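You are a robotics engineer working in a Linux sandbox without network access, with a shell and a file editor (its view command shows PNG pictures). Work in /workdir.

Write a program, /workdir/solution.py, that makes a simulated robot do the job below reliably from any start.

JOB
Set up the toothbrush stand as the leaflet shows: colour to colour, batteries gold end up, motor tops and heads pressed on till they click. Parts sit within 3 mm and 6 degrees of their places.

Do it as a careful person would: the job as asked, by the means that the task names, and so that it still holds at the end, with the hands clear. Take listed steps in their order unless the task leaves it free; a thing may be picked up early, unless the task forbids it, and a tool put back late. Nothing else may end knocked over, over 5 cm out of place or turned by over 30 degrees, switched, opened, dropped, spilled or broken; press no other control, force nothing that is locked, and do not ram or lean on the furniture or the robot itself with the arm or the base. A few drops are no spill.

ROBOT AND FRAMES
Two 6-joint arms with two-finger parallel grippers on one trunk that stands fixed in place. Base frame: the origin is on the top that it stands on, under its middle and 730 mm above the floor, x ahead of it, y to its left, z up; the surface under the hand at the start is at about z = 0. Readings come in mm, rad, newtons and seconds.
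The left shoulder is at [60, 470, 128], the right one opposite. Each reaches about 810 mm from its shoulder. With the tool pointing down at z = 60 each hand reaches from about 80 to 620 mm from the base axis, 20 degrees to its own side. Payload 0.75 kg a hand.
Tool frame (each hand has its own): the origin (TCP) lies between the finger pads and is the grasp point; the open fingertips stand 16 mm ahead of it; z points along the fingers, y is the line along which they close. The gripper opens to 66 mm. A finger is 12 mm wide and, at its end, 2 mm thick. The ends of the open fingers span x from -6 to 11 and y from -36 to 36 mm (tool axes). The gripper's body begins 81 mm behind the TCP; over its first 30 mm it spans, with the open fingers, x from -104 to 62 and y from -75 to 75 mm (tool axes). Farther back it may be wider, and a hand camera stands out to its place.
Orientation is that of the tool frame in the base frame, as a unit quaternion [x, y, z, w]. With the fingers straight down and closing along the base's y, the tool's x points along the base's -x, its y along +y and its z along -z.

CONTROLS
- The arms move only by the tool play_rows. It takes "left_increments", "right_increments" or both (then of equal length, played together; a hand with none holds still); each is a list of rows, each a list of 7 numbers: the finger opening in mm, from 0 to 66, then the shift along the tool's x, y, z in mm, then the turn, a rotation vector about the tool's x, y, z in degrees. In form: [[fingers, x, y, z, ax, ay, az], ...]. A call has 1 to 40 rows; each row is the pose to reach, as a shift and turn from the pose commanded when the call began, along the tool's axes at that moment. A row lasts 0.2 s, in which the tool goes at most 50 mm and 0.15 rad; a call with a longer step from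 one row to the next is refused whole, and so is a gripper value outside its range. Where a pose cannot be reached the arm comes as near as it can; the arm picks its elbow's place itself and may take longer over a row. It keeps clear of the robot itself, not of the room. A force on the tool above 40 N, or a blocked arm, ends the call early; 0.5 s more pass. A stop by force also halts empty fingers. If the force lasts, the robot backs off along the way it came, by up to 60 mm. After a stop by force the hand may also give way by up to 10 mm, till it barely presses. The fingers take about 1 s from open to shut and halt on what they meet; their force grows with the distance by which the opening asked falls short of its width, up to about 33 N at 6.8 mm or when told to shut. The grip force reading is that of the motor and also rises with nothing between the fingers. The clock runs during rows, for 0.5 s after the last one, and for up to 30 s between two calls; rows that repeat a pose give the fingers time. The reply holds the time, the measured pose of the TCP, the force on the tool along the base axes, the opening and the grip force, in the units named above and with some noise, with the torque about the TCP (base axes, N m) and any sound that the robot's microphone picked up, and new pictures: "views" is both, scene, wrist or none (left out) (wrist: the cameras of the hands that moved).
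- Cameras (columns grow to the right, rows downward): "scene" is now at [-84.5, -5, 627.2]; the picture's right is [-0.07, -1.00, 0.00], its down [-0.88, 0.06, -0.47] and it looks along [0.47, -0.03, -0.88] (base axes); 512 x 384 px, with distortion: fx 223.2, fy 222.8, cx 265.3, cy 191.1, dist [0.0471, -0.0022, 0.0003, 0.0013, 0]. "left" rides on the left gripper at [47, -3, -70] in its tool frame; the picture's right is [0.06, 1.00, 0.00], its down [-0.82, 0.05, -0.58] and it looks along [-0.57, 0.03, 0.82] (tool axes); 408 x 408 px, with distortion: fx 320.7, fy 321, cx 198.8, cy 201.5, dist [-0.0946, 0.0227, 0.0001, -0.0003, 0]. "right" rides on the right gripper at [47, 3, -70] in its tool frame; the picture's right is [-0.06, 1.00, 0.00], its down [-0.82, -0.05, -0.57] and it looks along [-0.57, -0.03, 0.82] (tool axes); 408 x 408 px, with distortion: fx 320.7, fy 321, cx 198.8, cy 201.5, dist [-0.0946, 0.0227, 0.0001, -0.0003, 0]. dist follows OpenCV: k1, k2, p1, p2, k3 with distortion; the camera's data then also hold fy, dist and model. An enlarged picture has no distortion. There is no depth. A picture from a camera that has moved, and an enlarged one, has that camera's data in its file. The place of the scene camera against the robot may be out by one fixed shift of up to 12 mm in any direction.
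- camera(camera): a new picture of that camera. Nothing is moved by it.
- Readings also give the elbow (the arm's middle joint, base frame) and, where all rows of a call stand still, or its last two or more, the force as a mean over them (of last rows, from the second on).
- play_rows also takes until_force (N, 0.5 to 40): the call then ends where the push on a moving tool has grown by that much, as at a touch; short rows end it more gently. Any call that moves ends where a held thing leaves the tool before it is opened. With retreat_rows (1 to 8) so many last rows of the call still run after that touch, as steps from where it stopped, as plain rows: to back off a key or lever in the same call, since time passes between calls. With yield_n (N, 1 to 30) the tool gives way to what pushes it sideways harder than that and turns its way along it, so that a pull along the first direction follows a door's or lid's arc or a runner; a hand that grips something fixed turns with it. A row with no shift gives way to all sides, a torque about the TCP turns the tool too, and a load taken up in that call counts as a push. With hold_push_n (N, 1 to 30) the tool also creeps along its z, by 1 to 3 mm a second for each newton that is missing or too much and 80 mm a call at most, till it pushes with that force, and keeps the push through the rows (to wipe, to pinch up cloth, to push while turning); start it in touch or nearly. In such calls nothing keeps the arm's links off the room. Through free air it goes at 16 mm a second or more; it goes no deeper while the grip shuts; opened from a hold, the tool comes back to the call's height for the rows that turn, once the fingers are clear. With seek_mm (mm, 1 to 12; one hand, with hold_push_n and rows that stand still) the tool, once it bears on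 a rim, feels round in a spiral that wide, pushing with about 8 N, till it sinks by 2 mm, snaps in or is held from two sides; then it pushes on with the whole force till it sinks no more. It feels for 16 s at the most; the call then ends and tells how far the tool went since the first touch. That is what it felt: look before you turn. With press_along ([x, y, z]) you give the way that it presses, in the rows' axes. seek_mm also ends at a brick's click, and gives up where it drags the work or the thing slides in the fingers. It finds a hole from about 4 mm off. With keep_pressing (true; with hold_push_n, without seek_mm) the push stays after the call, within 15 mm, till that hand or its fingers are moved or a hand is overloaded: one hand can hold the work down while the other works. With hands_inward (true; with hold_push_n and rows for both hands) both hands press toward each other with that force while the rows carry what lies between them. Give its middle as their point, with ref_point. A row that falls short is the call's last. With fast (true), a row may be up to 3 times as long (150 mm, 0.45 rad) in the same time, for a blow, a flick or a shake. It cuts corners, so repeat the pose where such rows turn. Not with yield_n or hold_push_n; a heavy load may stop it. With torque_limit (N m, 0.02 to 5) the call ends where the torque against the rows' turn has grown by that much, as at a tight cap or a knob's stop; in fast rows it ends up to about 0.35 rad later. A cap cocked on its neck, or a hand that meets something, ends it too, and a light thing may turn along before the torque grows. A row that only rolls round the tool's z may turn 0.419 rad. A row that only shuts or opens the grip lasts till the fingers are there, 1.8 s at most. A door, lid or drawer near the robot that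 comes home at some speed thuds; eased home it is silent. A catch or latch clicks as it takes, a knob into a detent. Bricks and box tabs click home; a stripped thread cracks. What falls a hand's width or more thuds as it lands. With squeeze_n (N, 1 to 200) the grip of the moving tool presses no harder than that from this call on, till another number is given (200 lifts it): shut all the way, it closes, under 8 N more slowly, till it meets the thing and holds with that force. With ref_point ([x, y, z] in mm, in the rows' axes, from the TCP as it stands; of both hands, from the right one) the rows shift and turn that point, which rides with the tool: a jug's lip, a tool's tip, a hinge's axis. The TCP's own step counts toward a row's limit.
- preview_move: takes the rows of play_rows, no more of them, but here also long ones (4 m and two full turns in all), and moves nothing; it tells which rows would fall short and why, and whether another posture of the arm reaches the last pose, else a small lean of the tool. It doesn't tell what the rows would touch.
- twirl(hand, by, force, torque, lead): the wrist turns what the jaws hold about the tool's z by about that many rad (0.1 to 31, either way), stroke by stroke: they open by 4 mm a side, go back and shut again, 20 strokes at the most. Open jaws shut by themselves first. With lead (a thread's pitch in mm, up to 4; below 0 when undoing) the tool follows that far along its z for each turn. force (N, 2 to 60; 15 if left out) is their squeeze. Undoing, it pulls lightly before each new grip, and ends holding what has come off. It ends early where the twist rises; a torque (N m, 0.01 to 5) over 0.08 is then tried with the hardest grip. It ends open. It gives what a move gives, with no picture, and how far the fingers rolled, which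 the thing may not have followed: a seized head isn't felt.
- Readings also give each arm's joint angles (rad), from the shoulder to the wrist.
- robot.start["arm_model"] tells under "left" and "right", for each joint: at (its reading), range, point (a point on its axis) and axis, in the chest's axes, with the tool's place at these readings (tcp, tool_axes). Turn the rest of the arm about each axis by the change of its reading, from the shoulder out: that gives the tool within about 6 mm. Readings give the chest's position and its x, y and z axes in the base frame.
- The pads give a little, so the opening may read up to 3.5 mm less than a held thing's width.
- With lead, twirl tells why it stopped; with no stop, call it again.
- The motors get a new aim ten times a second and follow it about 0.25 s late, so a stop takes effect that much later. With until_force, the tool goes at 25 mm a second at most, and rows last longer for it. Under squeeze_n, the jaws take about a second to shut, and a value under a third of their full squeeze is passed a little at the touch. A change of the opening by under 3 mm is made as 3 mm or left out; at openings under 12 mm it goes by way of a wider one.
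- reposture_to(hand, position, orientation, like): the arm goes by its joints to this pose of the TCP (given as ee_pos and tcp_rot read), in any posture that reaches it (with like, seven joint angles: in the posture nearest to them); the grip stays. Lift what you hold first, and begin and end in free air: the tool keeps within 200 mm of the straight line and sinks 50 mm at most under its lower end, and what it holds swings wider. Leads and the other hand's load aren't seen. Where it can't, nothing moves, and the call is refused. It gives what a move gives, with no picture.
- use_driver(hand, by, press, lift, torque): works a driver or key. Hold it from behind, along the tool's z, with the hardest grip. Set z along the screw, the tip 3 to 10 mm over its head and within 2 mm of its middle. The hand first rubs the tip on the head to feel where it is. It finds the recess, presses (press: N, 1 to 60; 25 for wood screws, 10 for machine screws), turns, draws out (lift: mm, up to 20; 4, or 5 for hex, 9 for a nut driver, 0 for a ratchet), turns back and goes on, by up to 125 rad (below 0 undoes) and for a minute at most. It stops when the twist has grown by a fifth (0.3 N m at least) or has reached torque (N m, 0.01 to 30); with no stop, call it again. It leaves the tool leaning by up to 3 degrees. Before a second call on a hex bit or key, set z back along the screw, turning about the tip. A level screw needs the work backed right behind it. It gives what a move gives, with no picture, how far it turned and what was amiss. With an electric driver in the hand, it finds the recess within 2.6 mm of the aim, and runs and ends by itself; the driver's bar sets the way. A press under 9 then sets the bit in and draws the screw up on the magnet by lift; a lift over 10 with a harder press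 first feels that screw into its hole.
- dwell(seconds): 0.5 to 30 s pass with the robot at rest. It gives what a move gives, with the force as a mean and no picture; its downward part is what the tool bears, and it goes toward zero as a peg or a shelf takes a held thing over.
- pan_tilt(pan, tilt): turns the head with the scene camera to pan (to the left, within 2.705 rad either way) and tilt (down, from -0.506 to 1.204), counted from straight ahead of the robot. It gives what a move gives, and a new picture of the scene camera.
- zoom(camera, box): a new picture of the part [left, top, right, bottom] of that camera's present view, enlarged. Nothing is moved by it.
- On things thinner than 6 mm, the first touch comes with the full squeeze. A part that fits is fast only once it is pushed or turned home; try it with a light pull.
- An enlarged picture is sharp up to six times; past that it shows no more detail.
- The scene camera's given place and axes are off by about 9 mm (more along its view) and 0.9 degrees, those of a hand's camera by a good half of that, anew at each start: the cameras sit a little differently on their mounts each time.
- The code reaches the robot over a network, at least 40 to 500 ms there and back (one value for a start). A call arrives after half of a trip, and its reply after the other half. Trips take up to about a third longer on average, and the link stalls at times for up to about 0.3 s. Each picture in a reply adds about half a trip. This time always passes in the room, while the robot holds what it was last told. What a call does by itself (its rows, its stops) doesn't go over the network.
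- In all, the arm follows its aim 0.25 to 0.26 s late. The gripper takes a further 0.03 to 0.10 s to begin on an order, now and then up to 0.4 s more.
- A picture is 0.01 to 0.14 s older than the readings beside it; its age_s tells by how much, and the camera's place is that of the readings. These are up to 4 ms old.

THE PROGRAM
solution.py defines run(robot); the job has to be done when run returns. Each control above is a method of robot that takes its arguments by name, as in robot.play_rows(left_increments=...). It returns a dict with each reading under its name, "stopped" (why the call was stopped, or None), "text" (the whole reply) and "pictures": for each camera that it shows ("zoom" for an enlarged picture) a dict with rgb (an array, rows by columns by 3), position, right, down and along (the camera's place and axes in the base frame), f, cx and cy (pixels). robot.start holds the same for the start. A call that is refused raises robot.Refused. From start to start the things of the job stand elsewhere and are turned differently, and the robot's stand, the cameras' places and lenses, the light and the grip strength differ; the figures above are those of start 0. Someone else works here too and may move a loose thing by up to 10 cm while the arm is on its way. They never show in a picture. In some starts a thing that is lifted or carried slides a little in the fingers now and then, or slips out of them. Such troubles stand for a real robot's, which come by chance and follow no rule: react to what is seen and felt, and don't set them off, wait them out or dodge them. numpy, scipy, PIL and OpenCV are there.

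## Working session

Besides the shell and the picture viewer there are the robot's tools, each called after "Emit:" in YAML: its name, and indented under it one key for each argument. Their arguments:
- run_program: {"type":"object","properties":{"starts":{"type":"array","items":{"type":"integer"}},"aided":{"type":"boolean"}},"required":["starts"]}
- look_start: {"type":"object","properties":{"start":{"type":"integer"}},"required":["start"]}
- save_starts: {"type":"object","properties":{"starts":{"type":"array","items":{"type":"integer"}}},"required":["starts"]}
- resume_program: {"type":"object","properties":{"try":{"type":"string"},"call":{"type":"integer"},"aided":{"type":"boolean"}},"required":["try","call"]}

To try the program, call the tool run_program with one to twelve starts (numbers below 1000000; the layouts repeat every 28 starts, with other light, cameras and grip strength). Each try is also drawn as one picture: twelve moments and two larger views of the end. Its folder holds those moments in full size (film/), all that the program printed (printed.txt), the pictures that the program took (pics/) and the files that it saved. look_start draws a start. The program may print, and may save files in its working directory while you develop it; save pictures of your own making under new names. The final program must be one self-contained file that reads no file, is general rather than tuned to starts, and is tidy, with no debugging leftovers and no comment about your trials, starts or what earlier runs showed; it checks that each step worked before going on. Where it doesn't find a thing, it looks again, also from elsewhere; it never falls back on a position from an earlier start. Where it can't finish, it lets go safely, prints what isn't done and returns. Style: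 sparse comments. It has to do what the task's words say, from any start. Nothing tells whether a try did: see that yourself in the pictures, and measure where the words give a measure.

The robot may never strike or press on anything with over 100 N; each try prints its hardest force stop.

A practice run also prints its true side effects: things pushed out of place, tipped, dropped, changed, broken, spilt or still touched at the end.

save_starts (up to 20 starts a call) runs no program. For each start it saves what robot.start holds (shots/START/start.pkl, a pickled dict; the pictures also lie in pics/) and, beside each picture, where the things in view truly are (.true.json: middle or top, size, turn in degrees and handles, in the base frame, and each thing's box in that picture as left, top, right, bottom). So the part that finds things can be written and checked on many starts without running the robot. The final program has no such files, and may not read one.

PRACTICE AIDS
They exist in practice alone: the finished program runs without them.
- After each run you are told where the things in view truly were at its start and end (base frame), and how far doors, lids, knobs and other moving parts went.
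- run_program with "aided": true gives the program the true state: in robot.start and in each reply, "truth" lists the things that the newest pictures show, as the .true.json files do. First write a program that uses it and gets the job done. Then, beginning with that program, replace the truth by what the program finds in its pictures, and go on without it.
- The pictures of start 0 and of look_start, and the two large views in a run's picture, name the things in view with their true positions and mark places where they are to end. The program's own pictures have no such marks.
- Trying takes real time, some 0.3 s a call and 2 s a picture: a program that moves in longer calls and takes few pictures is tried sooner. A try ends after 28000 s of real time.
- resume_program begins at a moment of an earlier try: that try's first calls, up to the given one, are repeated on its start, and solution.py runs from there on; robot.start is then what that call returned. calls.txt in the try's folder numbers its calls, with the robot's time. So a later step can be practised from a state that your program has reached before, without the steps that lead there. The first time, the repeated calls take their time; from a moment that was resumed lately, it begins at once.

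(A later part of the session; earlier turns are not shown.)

```bash
cd /workdir && wc -l src/*.py
```

```text
    95 src/01_base.py
   221 src/02_shapes.py
   282 src/03_vision.py
    78 src/04_belief.py
   126 src/05_arm.py
   447 src/06_scene.py
   213 src/07_hand.py
   323 src/08_plan.py
   566 src/09_job.py
  2351 total
```

```bash
cd /workdir && cat src/01_base.py src/05_arm.py
```

```text
"""Sets up the toothbrush stand: beaker and tube, handles, batteries, motor tops, heads.

Every thing has a solid model whose outline is fitted to the pictures. One Kalman filter holds
the poses of the things together with the errors of the cameras and of the arms' readings.
Lengths are in mm and angles in rad.
"""
import contextlib
import functools
import itertools

import cv2
import numpy as np
from scipy.spatial import ConvexHull
from scipy.spatial.transform import Rotation

DEG = np.pi / 180
EX, EY, EZ = np.eye(3)


class Trouble(Exception):
    """A step did not work as planned."""


def unit(v):
    return v / np.maximum(np.linalg.norm(v, axis=-1, keepdims=True), 1e-12)


def turn(vector):
    return Rotation.from_rotvec(np.array(vector, float)).as_matrix()


def turn_of(R):
    return Rotation.from_matrix(R).as_rotvec()


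def pose(R=np.eye(3), p=(0, 0, 0)):
    R, p = np.asarray(R, float), np.asarray(p, float)
    T = np.zeros(np.broadcast_shapes(R.shape[:-2], p.shape[:-1]) + (4, 4))
    T[..., :3, :3], T[..., :3, 3], T[..., 3, 3] = R, p, 1
    return T


def flat(x, y, yaw=0.0, z=0.0):
    return pose(turn(EZ * yaw), (x, y, z))


def moved(T, by):
    return pose(T[..., :3, :3], T[..., :3, 3] + by)


def inverse(T):
    R = np.swapaxes(T[..., :3, :3], -1, -2)
    return pose(R, -(R @ T[..., :3, 3:])[..., 0])


def apply(T, points):
    return points @ np.swapaxes(T[..., :3, :3], -1, -2) + T[..., None, :3, 3]


def point(T, local):
    return T[..., :3, :3] @ np.asarray(local, float) + T[..., :3, 3]


def frame(z, x):
    """Rotation with the given z axis and with its x axis as near as may be to x."""
    z, x = np.broadcast_arrays(unit(np.asarray(z, float)), x)
    y = unit(np.cross(z, x + [1e-7, 2e-7, 3e-7]))
    return np.stack([np.cross(y, z), y, z], -1)


def adjoint(T):
    """Maps a small shift and turn in T's axes to a twist in the axes of T's parent."""
    A = np.zeros((6, 6))
    A[:3, :3] = A[3:, 3:] = T[:3, :3]
    A[:3, 3:] = np.cross(T[:3, 3], T[:3, :3].T).T
    return A


def yaw_of(T):
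    return np.arctan2(T[..., 1, 0], T[..., 0, 0])


def tilt_of(T):
    return np.arccos(np.clip(T[..., 2, 2], -1, 1))


def wrap(angle, period=2 * np.pi):
    return (angle + period / 2) % period - period / 2


def spread(shift, angle):
    """Standard deviations of a pose: three shifts in mm and three turns given in degrees."""
    return np.r_[np.broadcast_to(shift, 3), np.broadcast_to(angle, 3) * DEG]


# Kinematics. Joints: waist, shoulder, elbow, forearm roll, wrist pitch, tool roll.

UPPER, FORE, HAND, CRANK = 305.9, 300.0, 199.7, 0.1974
LOW = np.array([-175, -104, 2, -175, -105, -175]) * DEG
HIGH = np.array([175, 70, 178, 175, 126, 175]) * DEG
TOOL = np.array([-EZ, EY, EX]).T
DOWN = np.diag([-1.0, 1.0, -1.0])
LIMBS = {  # rough solids, by the frame of links() that they ride on
    1: Shape([piece(ring(0, 60), ring(UPPER + 40, 60), OTHER)]),
    2: Shape([piece(sideways(-40, 0, 50), sideways(FORE + 30, 0, 50), OTHER)]),
    6: Shape([piece(square(-137, -109, 20, -27, 27), square(-90, -109, 20, -27, 27), OTHER),
              piece(square(-105, -38, 32, -77, 77), square(-72, -38, 32, -77, 77), OTHER),
              piece(square(-110, 20, 66, -18, 18), square(-66, 20, 66, -18, 18), OTHER),
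              piece(ring(-HAND, 48), ring(-100, 48), OTHER)])}


def about(axis, angle):
    angle = np.asarray(angle, float)
    return turn(angle.reshape(-1, 1) * axis).reshape(angle.shape + (3, 3))


def links(q):
    """The frames at the six joints and at the TCP, from the shoulder."""
    q = np.moveaxis(q, -1, 0)
    waist = about(EZ, q[0])
    upper = waist @ about(EY, q[1] + CRANK)
    fore = waist @ about(EY, q[1] + q[2] - np.pi / 2)
    roll = fore @ about(EX, q[3])
    pitch = roll @ about(EY, q[4])
    tool = pitch @ about(EX, q[5]) @ TOOL
    elbow = upper[..., 2] * UPPER
    wrist = elbow + fore[..., 0] * FORE
    return [pose(waist), pose(upper), pose(fore, elbow), pose(roll, wrist), pose(pitch, wrist),
            pose(tool, wrist), pose(tool, wrist + tool[..., 2] * HAND)]


def twists(q):
    """The motion that each joint gives, as columns."""
    frames = links(q)
    axes = np.array([T[:3, k] for T, k in zip(frames, (2, 1, 1, 0, 1, 2))])
    return np.vstack([np.cross([T[:3, 3] for T in frames[:6]], axes).T, axes.T])


def joints(T):
    """Joint angles for tool poses given from the shoulder; a straight elbow if too far."""
    x, y, z = np.moveaxis(T[..., :3, 3] - T[..., :3, 2] * HAND, -1, 0)
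    far = np.sqrt(x * x + y * y + z * z)
    bend = np.arccos(np.clip((far ** 2 - UPPER ** 2 - FORE ** 2) / (2 * UPPER * FORE), -1, 1))
    lean = np.arctan2(np.hypot(x, y), z) - np.arctan2(FORE * np.sin(bend), UPPER + FORE * np.cos(bend))
    waist = np.arctan2(y, x)
    fore = about(EZ, waist) @ about(EY, lean + bend - np.pi / 2)
    W = np.swapaxes(fore, -1, -2) @ T[..., :3, :3] @ TOOL.T
    return np.stack([waist, lean - CRANK, bend + CRANK, np.arctan2(W[..., 1, 0], -W[..., 2, 0]),
                     np.arccos(np.clip(W[..., 0, 0], -1, 1)),
                     np.arctan2(W[..., 0, 1], W[..., 0, 2])], -1)


def seen_from(picture):
    axes = np.array([picture["right"], picture["down"], picture["along"]], float).T
    return pose(Rotation.from_matrix(axes).as_matrix(), picture["position"])


class Arm(Frame):
    """The tool's true frame: the readings plus fixed joint errors and ones that drift."""

    FIXED = np.array([2.0, 2.0, 2.0, 2.0, 2.0, 2.0]) * DEG
    DRIFT = np.array([0.3, 0.6, 0.6, 0.4, 0.4, 0.3]) * DEG

    def __init__(self, belief, start, side):
        self.side = side
        self.sign = 1 if side == "left" else -1
        shoulder = np.array(start["arm_model"][side]["point"][1]) @ np.array(start["chest axes"])
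        self.mount = pose(p=shoulder + start["chest position"])
        self.belief, self.parent = belief, Frame(belief, None, self.mount, spread(2, 0.3))
        self.errors = np.zeros(12)
        self.slot = belief.add(self, np.r_[self.FIXED, self.DRIFT])
        self.q = None
        self.read(start)
        picture = start["pictures"][side]
        self.lens = picture["f"], np.array([picture["cx"], picture["cy"]])
        self.eye = inverse(self.reading) @ seen_from(picture)
        self.camera = Frame(belief, self, self.eye, spread(4, 0.5))
        self.held = None

    def read(self, reply):
        def get(name):
            return np.array(reply[f"{self.side}_{name}"], float)

        self.force, self.opening = get("contact_force"), float(get("gripper_width"))
        self.set_reading(pose(Rotation.from_quat(get("tcp_rot")).as_matrix(), get("ee_pos")))

    def set_reading(self, T):
        self.reading = T
        q = joints(inverse(self.mount) @ T)
        if self.q is not None:
            way = np.linalg.norm((q - self.q) * [1, 1, 1, 0.7, 0.7, 0.3])
            keep = np.exp(-way / 3 - 0.01 * np.tanh(np.abs(q - self.q) / (0.3 * DEG)))
            P, drift = self.belief.P, slice(self.slot.start + 6, self.slot.stop)
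            P[drift] *= keep[:, None]
            P[:, drift] *= keep
            P[drift, drift] += np.diag((1 - keep ** 2) * self.DRIFT ** 2)
            self.errors[6:] *= keep
        self.q = q
        self.correct(np.zeros(12))

    def offset(self):
        return self.errors[:6] + self.errors[6:]

    def correct(self, step):
        self.errors += step
        self.local = links(self.q + self.offset())[-1]

    def jacobian(self):
        J = self.parent.jacobian()
        J[:, self.slot] += np.tile(adjoint(self.parent.pose()) @ twists(self.q + self.offset()), 2)
        return J

    def solve(self, T):
        """The readings at which the tool truly has these poses."""
        return joints(inverse(self.parent.pose()) @ T) - self.offset()

    def solids(self, camera):
        """What there may be of this arm in a camera's view, with poses in the camera."""
        frames = inverse(camera.pose()) @ self.parent.pose() @ links(self.q + self.offset())
        limbs = [] if camera is self.camera else [(shape, frames[k]) for k, shape in LIMBS.items()]
        return limbs + [(fingers_shape(round(self.opening, 1)), frames[6])]
```

```bash
cd /workdir && cat src/07_hand.py src/08_plan.py
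```

```text
# Moving a hand and taking pictures.

FULL_OPENING = 66.0
STIFFNESS = np.array([87, 265, 227, 45, 75, 25]) * 1000.0  # of the joints, in N mm per rad


class Stopped(Trouble):
    """The robot ended a move early."""


def weight_levers(q):
    """The torque of the arm's own weight on each joint, in units of about 1 N m."""
    frames = links(q)
    elbow, wrist, tool = frames[2][:3, 3], frames[3][:3, 3], frames[6][:3, 3]
    masses = [(1, 0.8, elbow / 2), (3, 0.9, (elbow + wrist) / 2), (6, 1.0, 0.6 * wrist + 0.4 * tool)]
    motion = twists(q)
    return sum(-0.00981 * mass * (motion[2] + np.cross(motion[3:].T, at)[:, 2]) * (np.arange(6) < n + 1)
               for n, mass, at in masses)


class Lag:
    """Learns how far each joint rests from its command: sag, a bias and a band of friction."""

    def __init__(self):
        self.terms = np.array([[0, 0, 0.2], [0.12, 0, 0.55], [0.14, 0, 0.45],
                               [0.5, 0, 0.15], [0.3, 0, 0.15], [0, 0, 0.3]]) * DEG
        self.P = np.array([np.diag(np.array([sag, 0.2, 0.12]) * DEG) ** 2
                           for sag in (0, 0.04, 0.04, 0.3, 0.3, 0)])

    @staticmethod
    def features(q, way):
        return np.c_[weight_levers(q), np.ones(6), -way]

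    def at(self, q, way):
        return (self.terms * self.features(q, way)).sum(1)

    def learn(self, q, way, lag):
        self.P[:, 1, 1] += (0.04 * DEG) ** 2
        x = self.features(q, way)
        Px = (self.P @ x[..., None])[..., 0]
        gain = Px / ((Px * x).sum(1) + (0.1 * DEG) ** 2)[:, None] * (np.abs(way) > 0.9)[:, None]
        self.terms += gain * np.clip(lag - self.at(q, way), -0.6 * DEG, 0.6 * DEG)[:, None]
        self.P -= gain[:, :, None] * Px[:, None]


class Hand(Arm):
    def __init__(self, belief, robot, side):
        super().__init__(belief, robot.start, side)
        self.robot, self.pair = robot, [self]
        self.lag = Lag()
        self.aim, self.clicked = None, False
        self.grip = self.width = FULL_OPENING
        self.park = pose(DOWN, (250, self.sign * 470, 270))

    def call(self, name, **arguments):
        try:
            reply = getattr(self.robot, name)(**arguments)
        except self.robot.Refused as refusal:
            self.aim = None
            raise Stopped(refusal) from None
        self.clicked |= any(word in str(reply.get("heard")) for word in ("snap", "click"))
        if name != "zoom":
            for hand in self.pair:
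                hand.read(reply)
        return reply

    def resync(self):
        """Makes the commanded pose known by commanding the present one outright."""
        aim = self.mount @ links(self.q - self.lag.at(self.q, np.zeros(6)))[-1]
        self.call("reposture_to", hand=self.side, position=aim[:3, 3].tolist(),
                  orientation=Rotation.from_matrix(aim[:3, :3]).as_quat().tolist())
        self.aim = aim

    def play(self, aims, grips, **options):
        """Plays poses for the motors, each with an opening."""
        lead = difference(self.aim, aims[0])
        count = int(max(np.linalg.norm(lead[:3]) / 45, np.linalg.norm(lead[3:]) / 0.14))
        if count:
            shares = np.arange(1, count + 1)[:, None] / (count + 1)
            aims, grips = np.vstack([nudged(self.aim, shares * lead), aims]), np.r_[[self.grip] * count, grips]
        for first in range(0, len(aims), 40):
            steps = inverse(self.aim) @ aims[first:first + 40]
            rows = np.c_[np.clip(grips[first:first + 40], 0, FULL_OPENING), steps[:, :3, 3],
                         turn_of(steps[:, :3, :3]) / DEG]
            reply = self.call("play_rows", **{self.side + "_increments": rows.tolist()}, **options)
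            self.aim, self.grip = aims[first:first + 40][-1], rows[-1, 0]
            if reply["stopped"] or "out of reach" in reply["text"]:
                self.aim = None
                raise Stopped(reply["stopped"] or "out of reach")
        return reply

    def drive(self, path, speed=1.0, grip=None, free=True):
        """Goes through joint readings, with the commands set off by the expected lag."""
        if self.aim is None:
            self.resync()
        path = np.vstack([self.q, np.clip(path, LOW + 2 * DEG, HIGH - 2 * DEG)])
        steps = (lambda T: inverse(T[:-1]) @ T[1:])(links(path)[-1])
        lengths = np.max([np.linalg.norm(steps[:, :3, 3], axis=1) / 36,
                          np.linalg.norm(turn_of(steps[:, :3, :3]), axis=1) / 0.11,
                          np.abs(np.diff(path, axis=0)).max(1) / 0.16], 0) / speed + 1e-6
        total = lengths.sum()
        pace = np.ones(int(total + 1 + 1.4 * (total > 1)))
        pace[[0, -1]] = 0.3
        way, aims, before = np.zeros(6), [], self.q
        for s in np.cumsum(pace) / pace.sum() * total:
            q = np.array([np.interp(s, np.r_[0, np.cumsum(lengths)], column) for column in path.T])
            way = np.clip(way + (q - before) / (0.04 * DEG), -1, 1)
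            aims.append(q - self.lag.at(q, way))
            before = q
        grip = self.grip if grip is None else grip
        aims.append(aims[-1])
        reply = self.play(self.mount @ links(np.array(aims))[-1], np.full(len(aims), grip))
        lag = wrap(self.q - aims[-1])
        if np.abs(lag - self.lag.at(self.q, way)).max() > 5 * DEG:
            note('DESYNC', lag / DEG)  #D
            self.aim = None
            raise Stopped("the " + self.side + " hand does not follow")
        if free:
            self.lag.learn(self.q, way, lag)
        return reply

    def push(self, q, at, force):
        """Stays at the readings q and bears down on the point `at` with about that force."""
        motion = twists(q + self.offset())
        lever = motion[2] + np.cross(motion[3:].T, point(inverse(self.parent.pose()), at))[:, 2]
        torque = -force * lever
        aim = q - self.lag.at(q, np.clip(torque / 1000, -1, 1)) + torque / STIFFNESS
        if self.aim is None:
            self.resync()
        self.play(self.mount @ links(np.array([aim] * 3))[-1], [self.grip] * 3)

    def feel_down(self, depth):
        """Sinks by up to that depth, until the tool meets something."""
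        if self.aim is None:
            self.resync()
        aims = moved(self.aim, -EZ * np.arange(0, depth + 5, 5)[:, None])
        self.play(aims, np.full(len(aims), self.grip), until_force=8)

    def line(self, T, start=None):
        """Joint readings along the straight way to a true pose."""
        start = self.pose() if start is None else start
        step = difference(start, T)
        count = 1 + int(max(np.linalg.norm(step[:3]) / 12, np.linalg.norm(step[3:]) / 0.08))
        return self.solve(nudged(start, np.linspace(0, 1, count + 1)[1:, None] * step))

    def error(self, T, at=np.zeros(3)):
        """How far the tool's point `at` and its axes are from where T would have them."""
        return (np.linalg.norm(point(T, at) - point(self.pose(), at)),
                np.linalg.norm(difference(self.pose(), T)[3:]))

    def settle(self, T, within=0.7, at=np.zeros(3), speed=0.5):
        for _ in range(6):
            far, turned = self.error(T, at)
            if far < within and turned < within * DEG:
                return True
            self.drive(self.line(T), speed)
        return self.error(T, at)[0] < 2 * within

    def set_grip(self, opening, **options):
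        if self.aim is None:
            self.resync()
        aim = self.mount @ links(self.q - self.lag.at(self.q, np.zeros(6)))[-1]
        return self.play(np.array([aim] * 4), [self.grip] + [opening] * 3, **options)

    def view(self, at=None, zoom=1.0):
        """A picture from the hand's camera, enlarged about a point of the base frame."""
        f, centre = self.lens
        size = np.array(self.robot.start["pictures"][self.side]["rgb"].shape[1::-1])
        half = size / zoom / 2
        if at is not None:
            seen = point(inverse(self.camera.pose()), at)
            centre = centre + f * seen[:2] / max(seen[2], 1)
        centre = np.clip(centre, half, size - half)
        box_ = np.r_[centre - half, centre + half].tolist()
        picture = self.call("zoom", camera=self.side, box=box_)["pictures"]["zoom"]
        self.set_reading(seen_from(picture) @ inverse(self.eye))
        return View(self.camera, picture["rgb"], picture["f"], (picture["cx"], picture["cy"]))


class Head(Frame):
    """The scene camera, turned once to where it has the whole table in view."""

    def __init__(self, belief, robot):
        self.robot = robot
        self.wide = robot.pan_tilt(pan=0.15, tilt=1.0)["pictures"]["scene"]
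        super().__init__(belief, None, seen_from(self.wide), spread(8, 0.8))

    def view(self, points, f=1100):
        """An enlarged view that takes in the points, stitched from as many pictures as needed."""
        seen = apply(inverse(self.pose()), points)
        seen = (seen[:, :2] / seen[:, 2:]).clip([-1, -0.55], [1, 0.55]) * f
        wide = self.wide
        tile = np.array(wide["rgb"].shape[1::-1])
        count = np.ceil((np.ptp(seen, axis=0) + 60 * (f < 1000)) / (tile - 24)).astype(int).clip(1)
        size = count * (tile - 24)
        centre = size / 2 - (seen.min(0) + seen.max(0)) / 2
        whole = np.zeros((size[1], size[0], 3), np.float32)
        for place in itertools.product(*map(range, count)):
            ray = ((np.array(place) + 0.5) * (tile - 24) - centre) / f
            k1, k2 = wide["dist"][:2]
            at = wide["f"] * ray * (1 + k1 * (ray @ ray) + k2 * (ray @ ray) ** 2) + (wide["cx"], wide["cy"])
            half = tile * wide["f"] / f / 2
            at = np.clip(at, half, tile - half)
            picture = self.robot.zoom(camera="scene", box=np.r_[at - half, at + half].tolist())["pictures"]["zoom"]
            scale = f / picture["f"]
            to_whole = np.c_[np.eye(2) * scale, centre - scale * np.array([picture["cx"], picture["cy"]])]
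            layer = cv2.warpAffine(np.float32(picture["rgb"]) + 1, to_whole, tuple(size),
                                   flags=cv2.INTER_LINEAR, borderValue=(np.nan,) * 3)
            new = ~np.isnan(layer[..., 0])
            shared = new & (whole[..., 0] > 0)
            gain = whole[shared].mean(0) / layer[shared].mean(0) if shared.sum() > 200 else 1
            whole[new] = layer[new] * gain
        return View(self, np.uint8(whole.clip(0, 255)), f, centre)
# Planning: grasps, places to set a part down on the way, and routes that keep clear.

TURNS = flat(0, 0, np.arange(24)[:, None] * 15 * DEG)
BODY = np.array(  # spheres (x, y, z, radius) round the rail, the cameras and the wrist
    [(x, y, -90, 17) for x in (-20, -2, 16) for y in range(-60, 61, 20)]
    + [(51, y, -83, 17) for y in (-6, 6)] + [(34, 0, -92, 14)]
    + [(x, y, z, 20) for x, z in ((-88, -108), (-88, -122), (-64, -112), (-40, -110)) for y in (-9, 9)]
    + [(0, 0, z, 42) for z in (-125, -160, -200)], float)
GRASPS = {  # heights on the axis with their costs, bites (how far the fingers pass the axis), squeeze
    "beaker": ({62: 0, 48: 0.2, 30: 1}, (9, 6), 18),
    "tube": ({88: 0, 65: 0.2, 40: 0.5}, (8, 5.5), 20),
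    "handle": ({70: 0, 58: 0.2, 42: 0.4, 15: 1}, (9, 6), 30),
    "battery": ({45: 0, 36: 1, 22: 1}, (6.5, 4.6), 25),
    "top": ({21: 0, 14: 0.2, 54: 4}, (9, 6), 33),
    "head": ({13: 0, 9: 0.5}, (6.5, 4.6), 33)}
TILTS = np.array([0] + [s * a for a in (15, 30, 40, 50, 60, 75, 90, 115, 135) for s in (-1, 1)]) * DEG
EYE, SIGHT = np.array([47.0, 0, -70]), unit(np.array([-0.33, 0, 0.94]))
GAP = 5.0
RELAY_COST = 5.0


@functools.lru_cache(64)
def hand_spheres(opening):
    """Points on the fingers and spheres round the rest of the hand, in the tool frame."""
    z = np.array([16, 11, 5, -2, -10, -18, -27, -36, -46, -58, -70])
    x0, x1, inner, outer = (np.interp(-z, [-16, 36, 50, 75], column) for column in
                            ([-1.4, -20.2, -26, -26], [8.5, 23, 30, 32], [0, 5.1, 6.3, 6.3], [1.8, 23.3, 29, 32]))
    finger = [np.c_[x0 + (x1 - x0) * a, side * (opening / 2 + y), z, 0 * z]
              for a in (0, 0.5, 1) for y in (inner, outer) for side in (1, -1)]
    return np.vstack(finger + [BODY])


def grasp_width(part, grasps):
    """How wide the part is between the fingers, for tool poses in its frame."""
    height = point(grasps, (3.5, 0, 12))[..., 2]
    if part.kind != "tube":
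        return 2 * np.interp(height, *part.girth.T)
    thin, wide = (np.interp(height, TUBE[:, 0], TUBE[:, k]) for k in (1, 2))
    return 2 * np.hypot(thin * grasps[..., 0, 1], (wide + 1.5) * grasps[..., 1, 1])


def grasp_table(part):
    """Tool poses in the part's frame, by variant and azimuth, with their costs."""
    heights, bites, _ = GRASPS[part.kind]
    tools, costs = [], []
    for (height, cost), tilt, bite in itertools.product(heights.items(), TILTS, bites):
        depth = min((bite - 5 * abs(np.cos(tilt))) / max(abs(np.sin(tilt)), 0.01), bites[0])
        if bite == bites[0] or abs(tilt) > 35 * DEG:
            R = turn(EY * tilt) @ DOWN
            tools.append(pose(R, EZ * height - R @ [3.5, 0, 16 - max(depth, 0)]))
            costs.append(cost + 0.7 * (bite != bites[0]))
    up = part.pose()[2, :3]
    level = np.arctan2(up[1], up[0]) if part.kind != "tube" and abs(up[2]) < 0.9 else 0
    tools = TURNS @ flat(0, 0, level) @ np.array(tools)[:, None]
    costs = np.array(costs)[:, None] + np.zeros(len(TURNS))
    across = np.abs(tools[..., 0, 1])
    tips = point(tools, (3.5, 0, 12))[..., 2]
    if part.kind in ("top", "head", "battery"):
        sights = [unit(point(tools, EYE - EZ * back) - part.spot)[..., 2] for back in (0, 45)]
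        costs += np.maximum(16 - np.arccos(np.abs(sights).max(0)) / DEG, 0) / 2
    if part.kind == "handle" and part.faced:
        costs[(across > 0.7) & (np.abs(tips - 54) < 11)] = np.inf
    if part.kind == "tube":
        costs += 2.5 * across * (tips > 45)
        costs[np.minimum(across, np.abs(tools[..., 1, 1])) > 0.1 + 0.3 * (tips < 45)] = np.inf
    for width in np.unique(grasp_width(part, tools).round()):
        at = grasp_width(part, tools).round() == width
        spheres = hand_spheres(width)
        spheres = spheres[spheres[:, 2] < -5]
        points = apply(tools[at], spheres[:, :3])
        room = np.min([block_distance(block, points) for block in part.shape.blocks], 0) - spheres[:, 3]
        costs[at] += np.where(room.min(1) < -0.5, np.inf, 0)
    return tools, costs


def opening_for(part, grasps):
    """An opening with which the fingers pass all that the part has above the grasp."""
    width = grasp_width(part, grasps)
    across, along = np.abs(grasps[..., 0, 1]), np.abs(grasps[..., 1, 1])
    passes = np.abs(grasps[..., 2, 2]) > 0.8
    if part.kind == "head":
        width = np.maximum(width, 2 * (10.5 * across + 7 * along) * passes + 2)
    if part.kind == "tube":
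        width = np.maximum(width, 43 * along * passes)
    return np.minimum(np.ceil(width / 2 + GAP) * 2, FULL_OPENING)


class Planner:
    def __init__(self, scene):
        self.scene = scene
        self.own = [post(0, z, r, at=arm.mount[:2, 3]) for arm in scene.arms
                    for z, r in ((30, 108), (190, 80))] + [post(0, 700, 45, at=(-20, 0))]

    def room(self, points, radii, but=(), most=20.0):
        """The least distance of each row of spheres from the table and all that stands on it."""
        radii = np.broadcast_to(radii, points.shape[:-1])
        room = np.minimum(points[..., 2] - radii + 1.5, most)
        near = points[..., 2] - radii < 220 + most
        for thing in self.scene.known(but):
            corners = apply(thing.pose(), thing.shape.corners[::4])
            low, high = corners.min(0) - most - 5, corners.max(0) + most + 5
            at = near.copy() if thing is not self.scene.leaflet else np.ones_like(near)
            for k in range(3):
                at &= (points[..., k] + radii > low[k]) & (points[..., k] - radii < high[k])
            if at.any():
                gap = thing.distance(points[at]) - radii[at] + 1.5 * (thing in self.scene.boards)
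                room[at] = np.minimum(room[at], gap - 4 * (thing is self.scene.leaflet))
        at = points[..., 0] - radii < 170 + most
        for block in self.own:
            room[at] = np.minimum(room[at], block_distance(block, points[at]) - radii[at])
        return room.min(-1)

    def hand_room(self, tools, opening, but=()):
        spheres = hand_spheres(opening)
        return self.room(apply(tools, spheres[:, :3]), spheres[:, 3], but)

    @staticmethod
    def posture_cost(hand, tools, lift=45, slack=0):
        cost = 0
        for T in (tools, moved(tools, EZ * lift)):
            q = hand.solve(T)
            far = np.linalg.norm(point(T, -EZ * HAND) - hand.mount[:3, 3], axis=-1)
            margin = np.minimum(q - LOW, HIGH - q).min(-1)
            margin = np.minimum(margin, q[..., 4] - 12 * DEG)
            bad = (far > 590 + 2 * slack) | (margin < (8 - slack) * DEG) | (np.abs(q[..., 0]) > 2.0)
            cost = cost + np.where(bad, np.inf, np.maximum(far - 550, 0) / 50
                                   + np.maximum(25 * DEG - margin, 0) * 2 + 0.15 * q[..., 3] ** 2
                                   + 0.02 * q[..., 5] ** 2 + np.maximum(0.7 - q[..., 4], 0) * 2)
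        return cost

    def tool_costs(self, tools, openings, but, base=0, slack=0):
        """For each hand, the cost of having the tool at these poses; `slack` eases the limits."""
        costs = np.full((2,) + tools.shape[:-2], np.inf)
        at = np.isfinite(base + np.zeros(tools.shape[:-2])) & (tools[..., 2, 2] < 0.05 + slack / 30)
        at &= point(tools, (-30, 0, -95))[..., 2] > 40 - 2 * slack
        costs[:, at] = [self.posture_cost(hand, tools[at], slack=slack) for hand in self.scene.arms]
        openings = np.broadcast_to(openings, at.shape)
        for opening in np.unique(openings[at]):
            at = np.isfinite(costs).any(0) & (openings == opening)
            if at.any():
                room = self.hand_room(tools[at], opening, but)
                costs[:, at] += np.where(room > 1.5 - slack, 12 / np.maximum(room, 1) ** 1.5, np.inf)
        return costs

    def spots(self, part, goal):
        """Free places on flat ground: near the part, near its goal and between the arms."""
        scene = self.scene
        grid = np.mgrid[130:471:15, -440:561:15, :1].reshape(3, -1).T.astype(float)
        grid = grid[scene.on_table(grid, 60)]
        span = part.girth[:, 1].max() + 12
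        grid[:, 2] = scene.ground(grid)
        grid = grid[(scene.ground(grid, span) == scene.ground(grid, -span)) & (grid[:, 2] < PLATE_Z)]
        over = grid[:, None] + EZ * [[14], [60]]
        room = np.min([t.distance(over[:, 0] + EZ * 0).clip(0, 120) if t not in scene.boards else
                       np.min([block_distance(b, apply(inverse(t.pose()), over[:, 0]))
                               for b in t.shape.blocks[1:]], 0) + 25
                       for t in scene.known([part])] + [block_distance(b, over[:, 1]) for b in self.own], 0)
        here, there = part.pose()[:3, 3], goal[:3, 3]
        spots = []
        for anchor in (here, (here + there) / 2, there, (200, 0, 0), (220, 120, 0), (220, -120, 0)):
            merit = np.where(room > span + 12, room.clip(0, 90), -np.inf) \
                - 0.25 * np.linalg.norm(grid - anchor, axis=1)
            if np.isfinite(merit.max()):
                spots.append(grid[merit.argmax()])
                room[np.linalg.norm(grid - spots[-1], axis=1) < 50] = 0
        return spots

    def taking_costs(self, part, grasps, base, but):
        """For each hand, the cost of these grasps of the part where it is now."""
        tools = part.pose() @ grasps
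        costs = self.tool_costs(tools, opening_for(part, grasps), but, base) + base

        def apart(T):
            return np.linalg.norm(tools[..., :3, :3] - T[:3, :3], axis=(2, 3))

        costs += [0.05 * apart(hand.pose()) for hand in self.scene.arms]
        return costs + sum(3 * (apart(failed) < 0.5) for failed in part.shunned)

    def plan_twist(self, part):
        """The best grasp for turning a part where it stands, in the form that plan() gives."""
        grasps, base = grasp_table(part)
        costs = self.taking_costs(part, grasps, base, [part]) + 2 * (1 + grasps[..., 2, 2]) \
            + (1 + unit(point(grasps, EYE)[..., :2])[..., 0])
        k, v, a = np.unravel_index(costs.argmin(), costs.shape)
        return costs.min(), self.scene.arms[k], grasps[v, a], None

    def plan(self, part, goal, aside=False, ignore=()):
        """The cheapest way to bring the part to the goal; with `aside`, via some free place.

        Returns the cost, the hand, the grasp, and the poses to go on to, each with the cost
        that is left from there. The first of these poses are the goal's TURNS.
        """
        but = [part, *ignore]
        grasps, base = grasp_table(part)
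        openings = opening_for(part, grasps)
        tilt = np.arctan2(grasps[:, 0, 2, 0], -grasps[:, 0, 2, 2])[:, None]
        take = self.taking_costs(part, grasps, base, but)
        if not np.isfinite(take).any():
            return np.inf, None, None, None
        rolled = (np.arange(24)[:, None] + np.arange(24)) % 24
        poses, tables, left = [], [], []

        def add(T, extra, cost_left):
            costs = self.tool_costs(T @ grasps, openings, but, np.where(np.isfinite(base).any(1), 0, np.inf)[:, None])
            poses.append(T @ TURNS)
            tables.append(np.moveaxis((costs + extra)[..., rolled], 2, 0))
            left.append(np.full(24, float(cost_left)))

        def best():
            for _ in range(3):
                held = np.array([(t + v[:, None, None, None]).min(0) for t, v in zip(tables, left)])
                for t, v in list(zip(tables, left))[1:]:
                    np.minimum(v, (t + base + held.min(0)).min((1, 2, 3)) + RELAY_COST, out=v)
            total = take + held[int(aside):].min(0, initial=np.inf)
            k, v, a = np.unravel_index(total.argmin(), take.shape)
            rest = np.concatenate([left[0] + (np.inf if aside else 0)] + left[1:])
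            return total.min(), self.scene.arms[k], grasps[v, a], (np.vstack(poses), rest)

        add(goal, insertion_cost(part, grasps), 0)
        step = 12 if part.kind == "tube" else 1 if part.kind in ("beaker", "battery", "top") else 24
        left[0][np.arange(24) % step > 0] = np.inf
        if best()[0] < RELAY_COST + 1.5:
            return best()
        spots, unknown = self.spots(part, goal), 4 * RELAY_COST if aside else np.inf
        for spot in spots:
            add(pose(p=spot), 0.3 * tilt ** 2, unknown)
        if best()[0] > 3 * RELAY_COST + aside * RELAY_COST:
            for spot, heading in itertools.product(spots[:3], TURNS[::3]):
                add(lying(part, heading, spot), 1.0, unknown + RELAY_COST)
        return best()

    def way_out(self, T, opening, but=()):
        """The direction in which the open hand comes free best: back along the fingers, or up."""
        ways = unit(np.array([-T[:3, 2], EZ - T[:3, 2], EZ]))
        tools = moved(T, ways[:, None] * np.arange(8, 50, 8)[:, None])
        room = self.hand_room(tools, opening, but).min(1).clip(None, 6) - [0, 0.5, 1]
        room -= 20 * np.isinf([self.posture_cost(hand, tools[:, -1], 0) for hand in self.scene.arms]).all(0)
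        return ways[room.argmax()]

    def carried(self, hand, opening):
        """The spheres of the hand and of what it holds."""
        spheres = hand_spheres(round(opening))
        if hand.held:
            beads, radii = hand.held.beads()
            spheres = np.vstack([spheres, np.c_[apply(hand.held.local, beads), radii * 1.2 + 1]])
        return spheres

    def route(self, hand, T, opening):
        """Joint readings for a way to the tool pose T that keeps clear of everything."""
        spheres, start = self.carried(hand, opening), hand.pose()

        def raised(T, lift):
            T = moved(T, EZ * lift)
            x, y, z = point(T, -EZ * HAND) - hand.mount[:3, 3]
            excess = np.hypot(x, y) - np.sqrt(max(594 ** 2 - z * z, 1))
            return moved(T, -unit(np.array([x, y, 0])) * max(excess, 0)) if lift else T

        def between(a, b):
            return np.linspace(a, b, 2 + int(np.abs(b - a).max() / 0.03))[1:]

        ways = []
        for lifts in sorted(itertools.product((0, 30, 70, 120, 180), repeat=2), key=sum):
            a, b = raised(start, lifts[0]), raised(T, lifts[1])
            path = np.vstack([hand.line(a), between(hand.solve(a), hand.solve(b)), hand.line(T, b)])
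            path = np.vstack([hand.q, np.clip(path, LOW + 2 * DEG, HIGH - 2 * DEG)])
            if np.abs(np.diff(path, axis=0)).max() > 0.5:
                continue
            frames = [hand.parent.pose() @ F for F in links(path + hand.offset())]
            points = apply(frames[-1], spheres[:, :3])
            room = self.room(points, spheres[:, 3], [hand.held])
            room = np.minimum(room, self.room(apply(frames[2], EX * [[150], [200], [250]]), 38, [hand.held]))
            gone = np.r_[0, np.cumsum(np.linalg.norm(np.diff(points, axis=0), axis=2).max(1))]
            need = np.minimum(room[0] + 0.15 * (gone - 30).clip(0), room[-1] + 0.15 * (gone[-1] - gone - 30).clip(0))
            ways.append(((room - need.clip(None, 16)).min(), (room - need.clip(None, 2)).min(), path))
            if ways[-1][0] > -1:
                return path
        _, least, path = max(ways, key=lambda way: way[0], default=(0, -9, None))
        if least < -1.5:
            note('route', len(ways), least, start[:3, 3], T[:3, 3])  #D
            raise Trouble("no free way for the " + hand.side + " hand")
        return path

    def viewpoint(self, at, side=None, busy=None, shunned=(), ranges=(165, 210)):
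        """A hand and a tool pose from which its camera sees a point, if given from that side."""
        best = np.inf, None, None
        around, tilt, far = (v.ravel() for v in np.meshgrid(
            np.arange(24) * 15 * DEG, np.array([10, -5, -20]) * DEG, ranges))
        R = about(EZ, around) @ about(EY, tilt) @ DOWN
        sight = R @ SIGHT
        tools = pose(R, at - sight * far[:, None] - R @ EYE)
        room = self.hand_room(tools, FULL_OPENING)
        cost = np.where(room > 15, far / 200, np.inf)
        steps = at - sight[:, None] * np.arange(35, 140, 8)[:, None]
        cost += 3 * (self.room(steps, 0, self.scene.boards) < 8)
        if side is not None:
            cost += 6 * (1 + unit(sight * [1, 1, 0]) @ side) + 3 * (1 + sight @ side)
        for T in shunned:
            cost += 5 * np.maximum(unit(sight * [1, 1, 0]) @ unit(T[:3, :3] @ SIGHT * [1, 1, 0]) - 0.5, 0)
        for hand in self.scene.arms:
            costs = cost + self.posture_cost(hand, tools, 0) + 0.2 * (hand is not busy)
            if costs.min() < best[0]:
                best = costs.min(), hand, tools[costs.argmin()]
        return best[1:]


def lying(part, heading, spot):
    """The pose of a part that lies on its side at a spot."""
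    T = heading @ pose(turn(EY * (np.pi / 2 - 0.053 * (part.kind == "beaker"))))
    return moved(T, spot + EZ * np.interp(part.shape.middle[2], *part.girth.T)
                 - T[:3, :3] @ part.shape.middle)


def insertion_cost(part, grasps):
    """A tool that is near the part's axis pushes straight, and its camera has to see the seat."""
    tilt = np.arctan2(grasps[..., 2, 0], -grasps[..., 2, 2])
    cost = (tilt / (30 * DEG)) ** 2 * {"top": 2.5, "head": 1.5}.get(part.kind, 0.6)
    x, _, z = np.moveaxis(point(inverse(grasps), -6 * EZ) - EYE, -1, 0)
    cost += (np.maximum(np.abs(np.arctan2(-x, z) - 35 * DEG) - 22 * DEG, 0) / (4 * DEG)) ** 2
    if part.kind == "handle":
        cost += 0.6 * (1 + unit(point(grasps, EYE)[..., :2])[..., 0])
    if part.kind == "top":
        cost += np.where(point(grasps, (3.5, 0, 12))[..., 2] > 35, np.inf, 0)
    return cost + 3 * np.maximum(tilt, 0)
```

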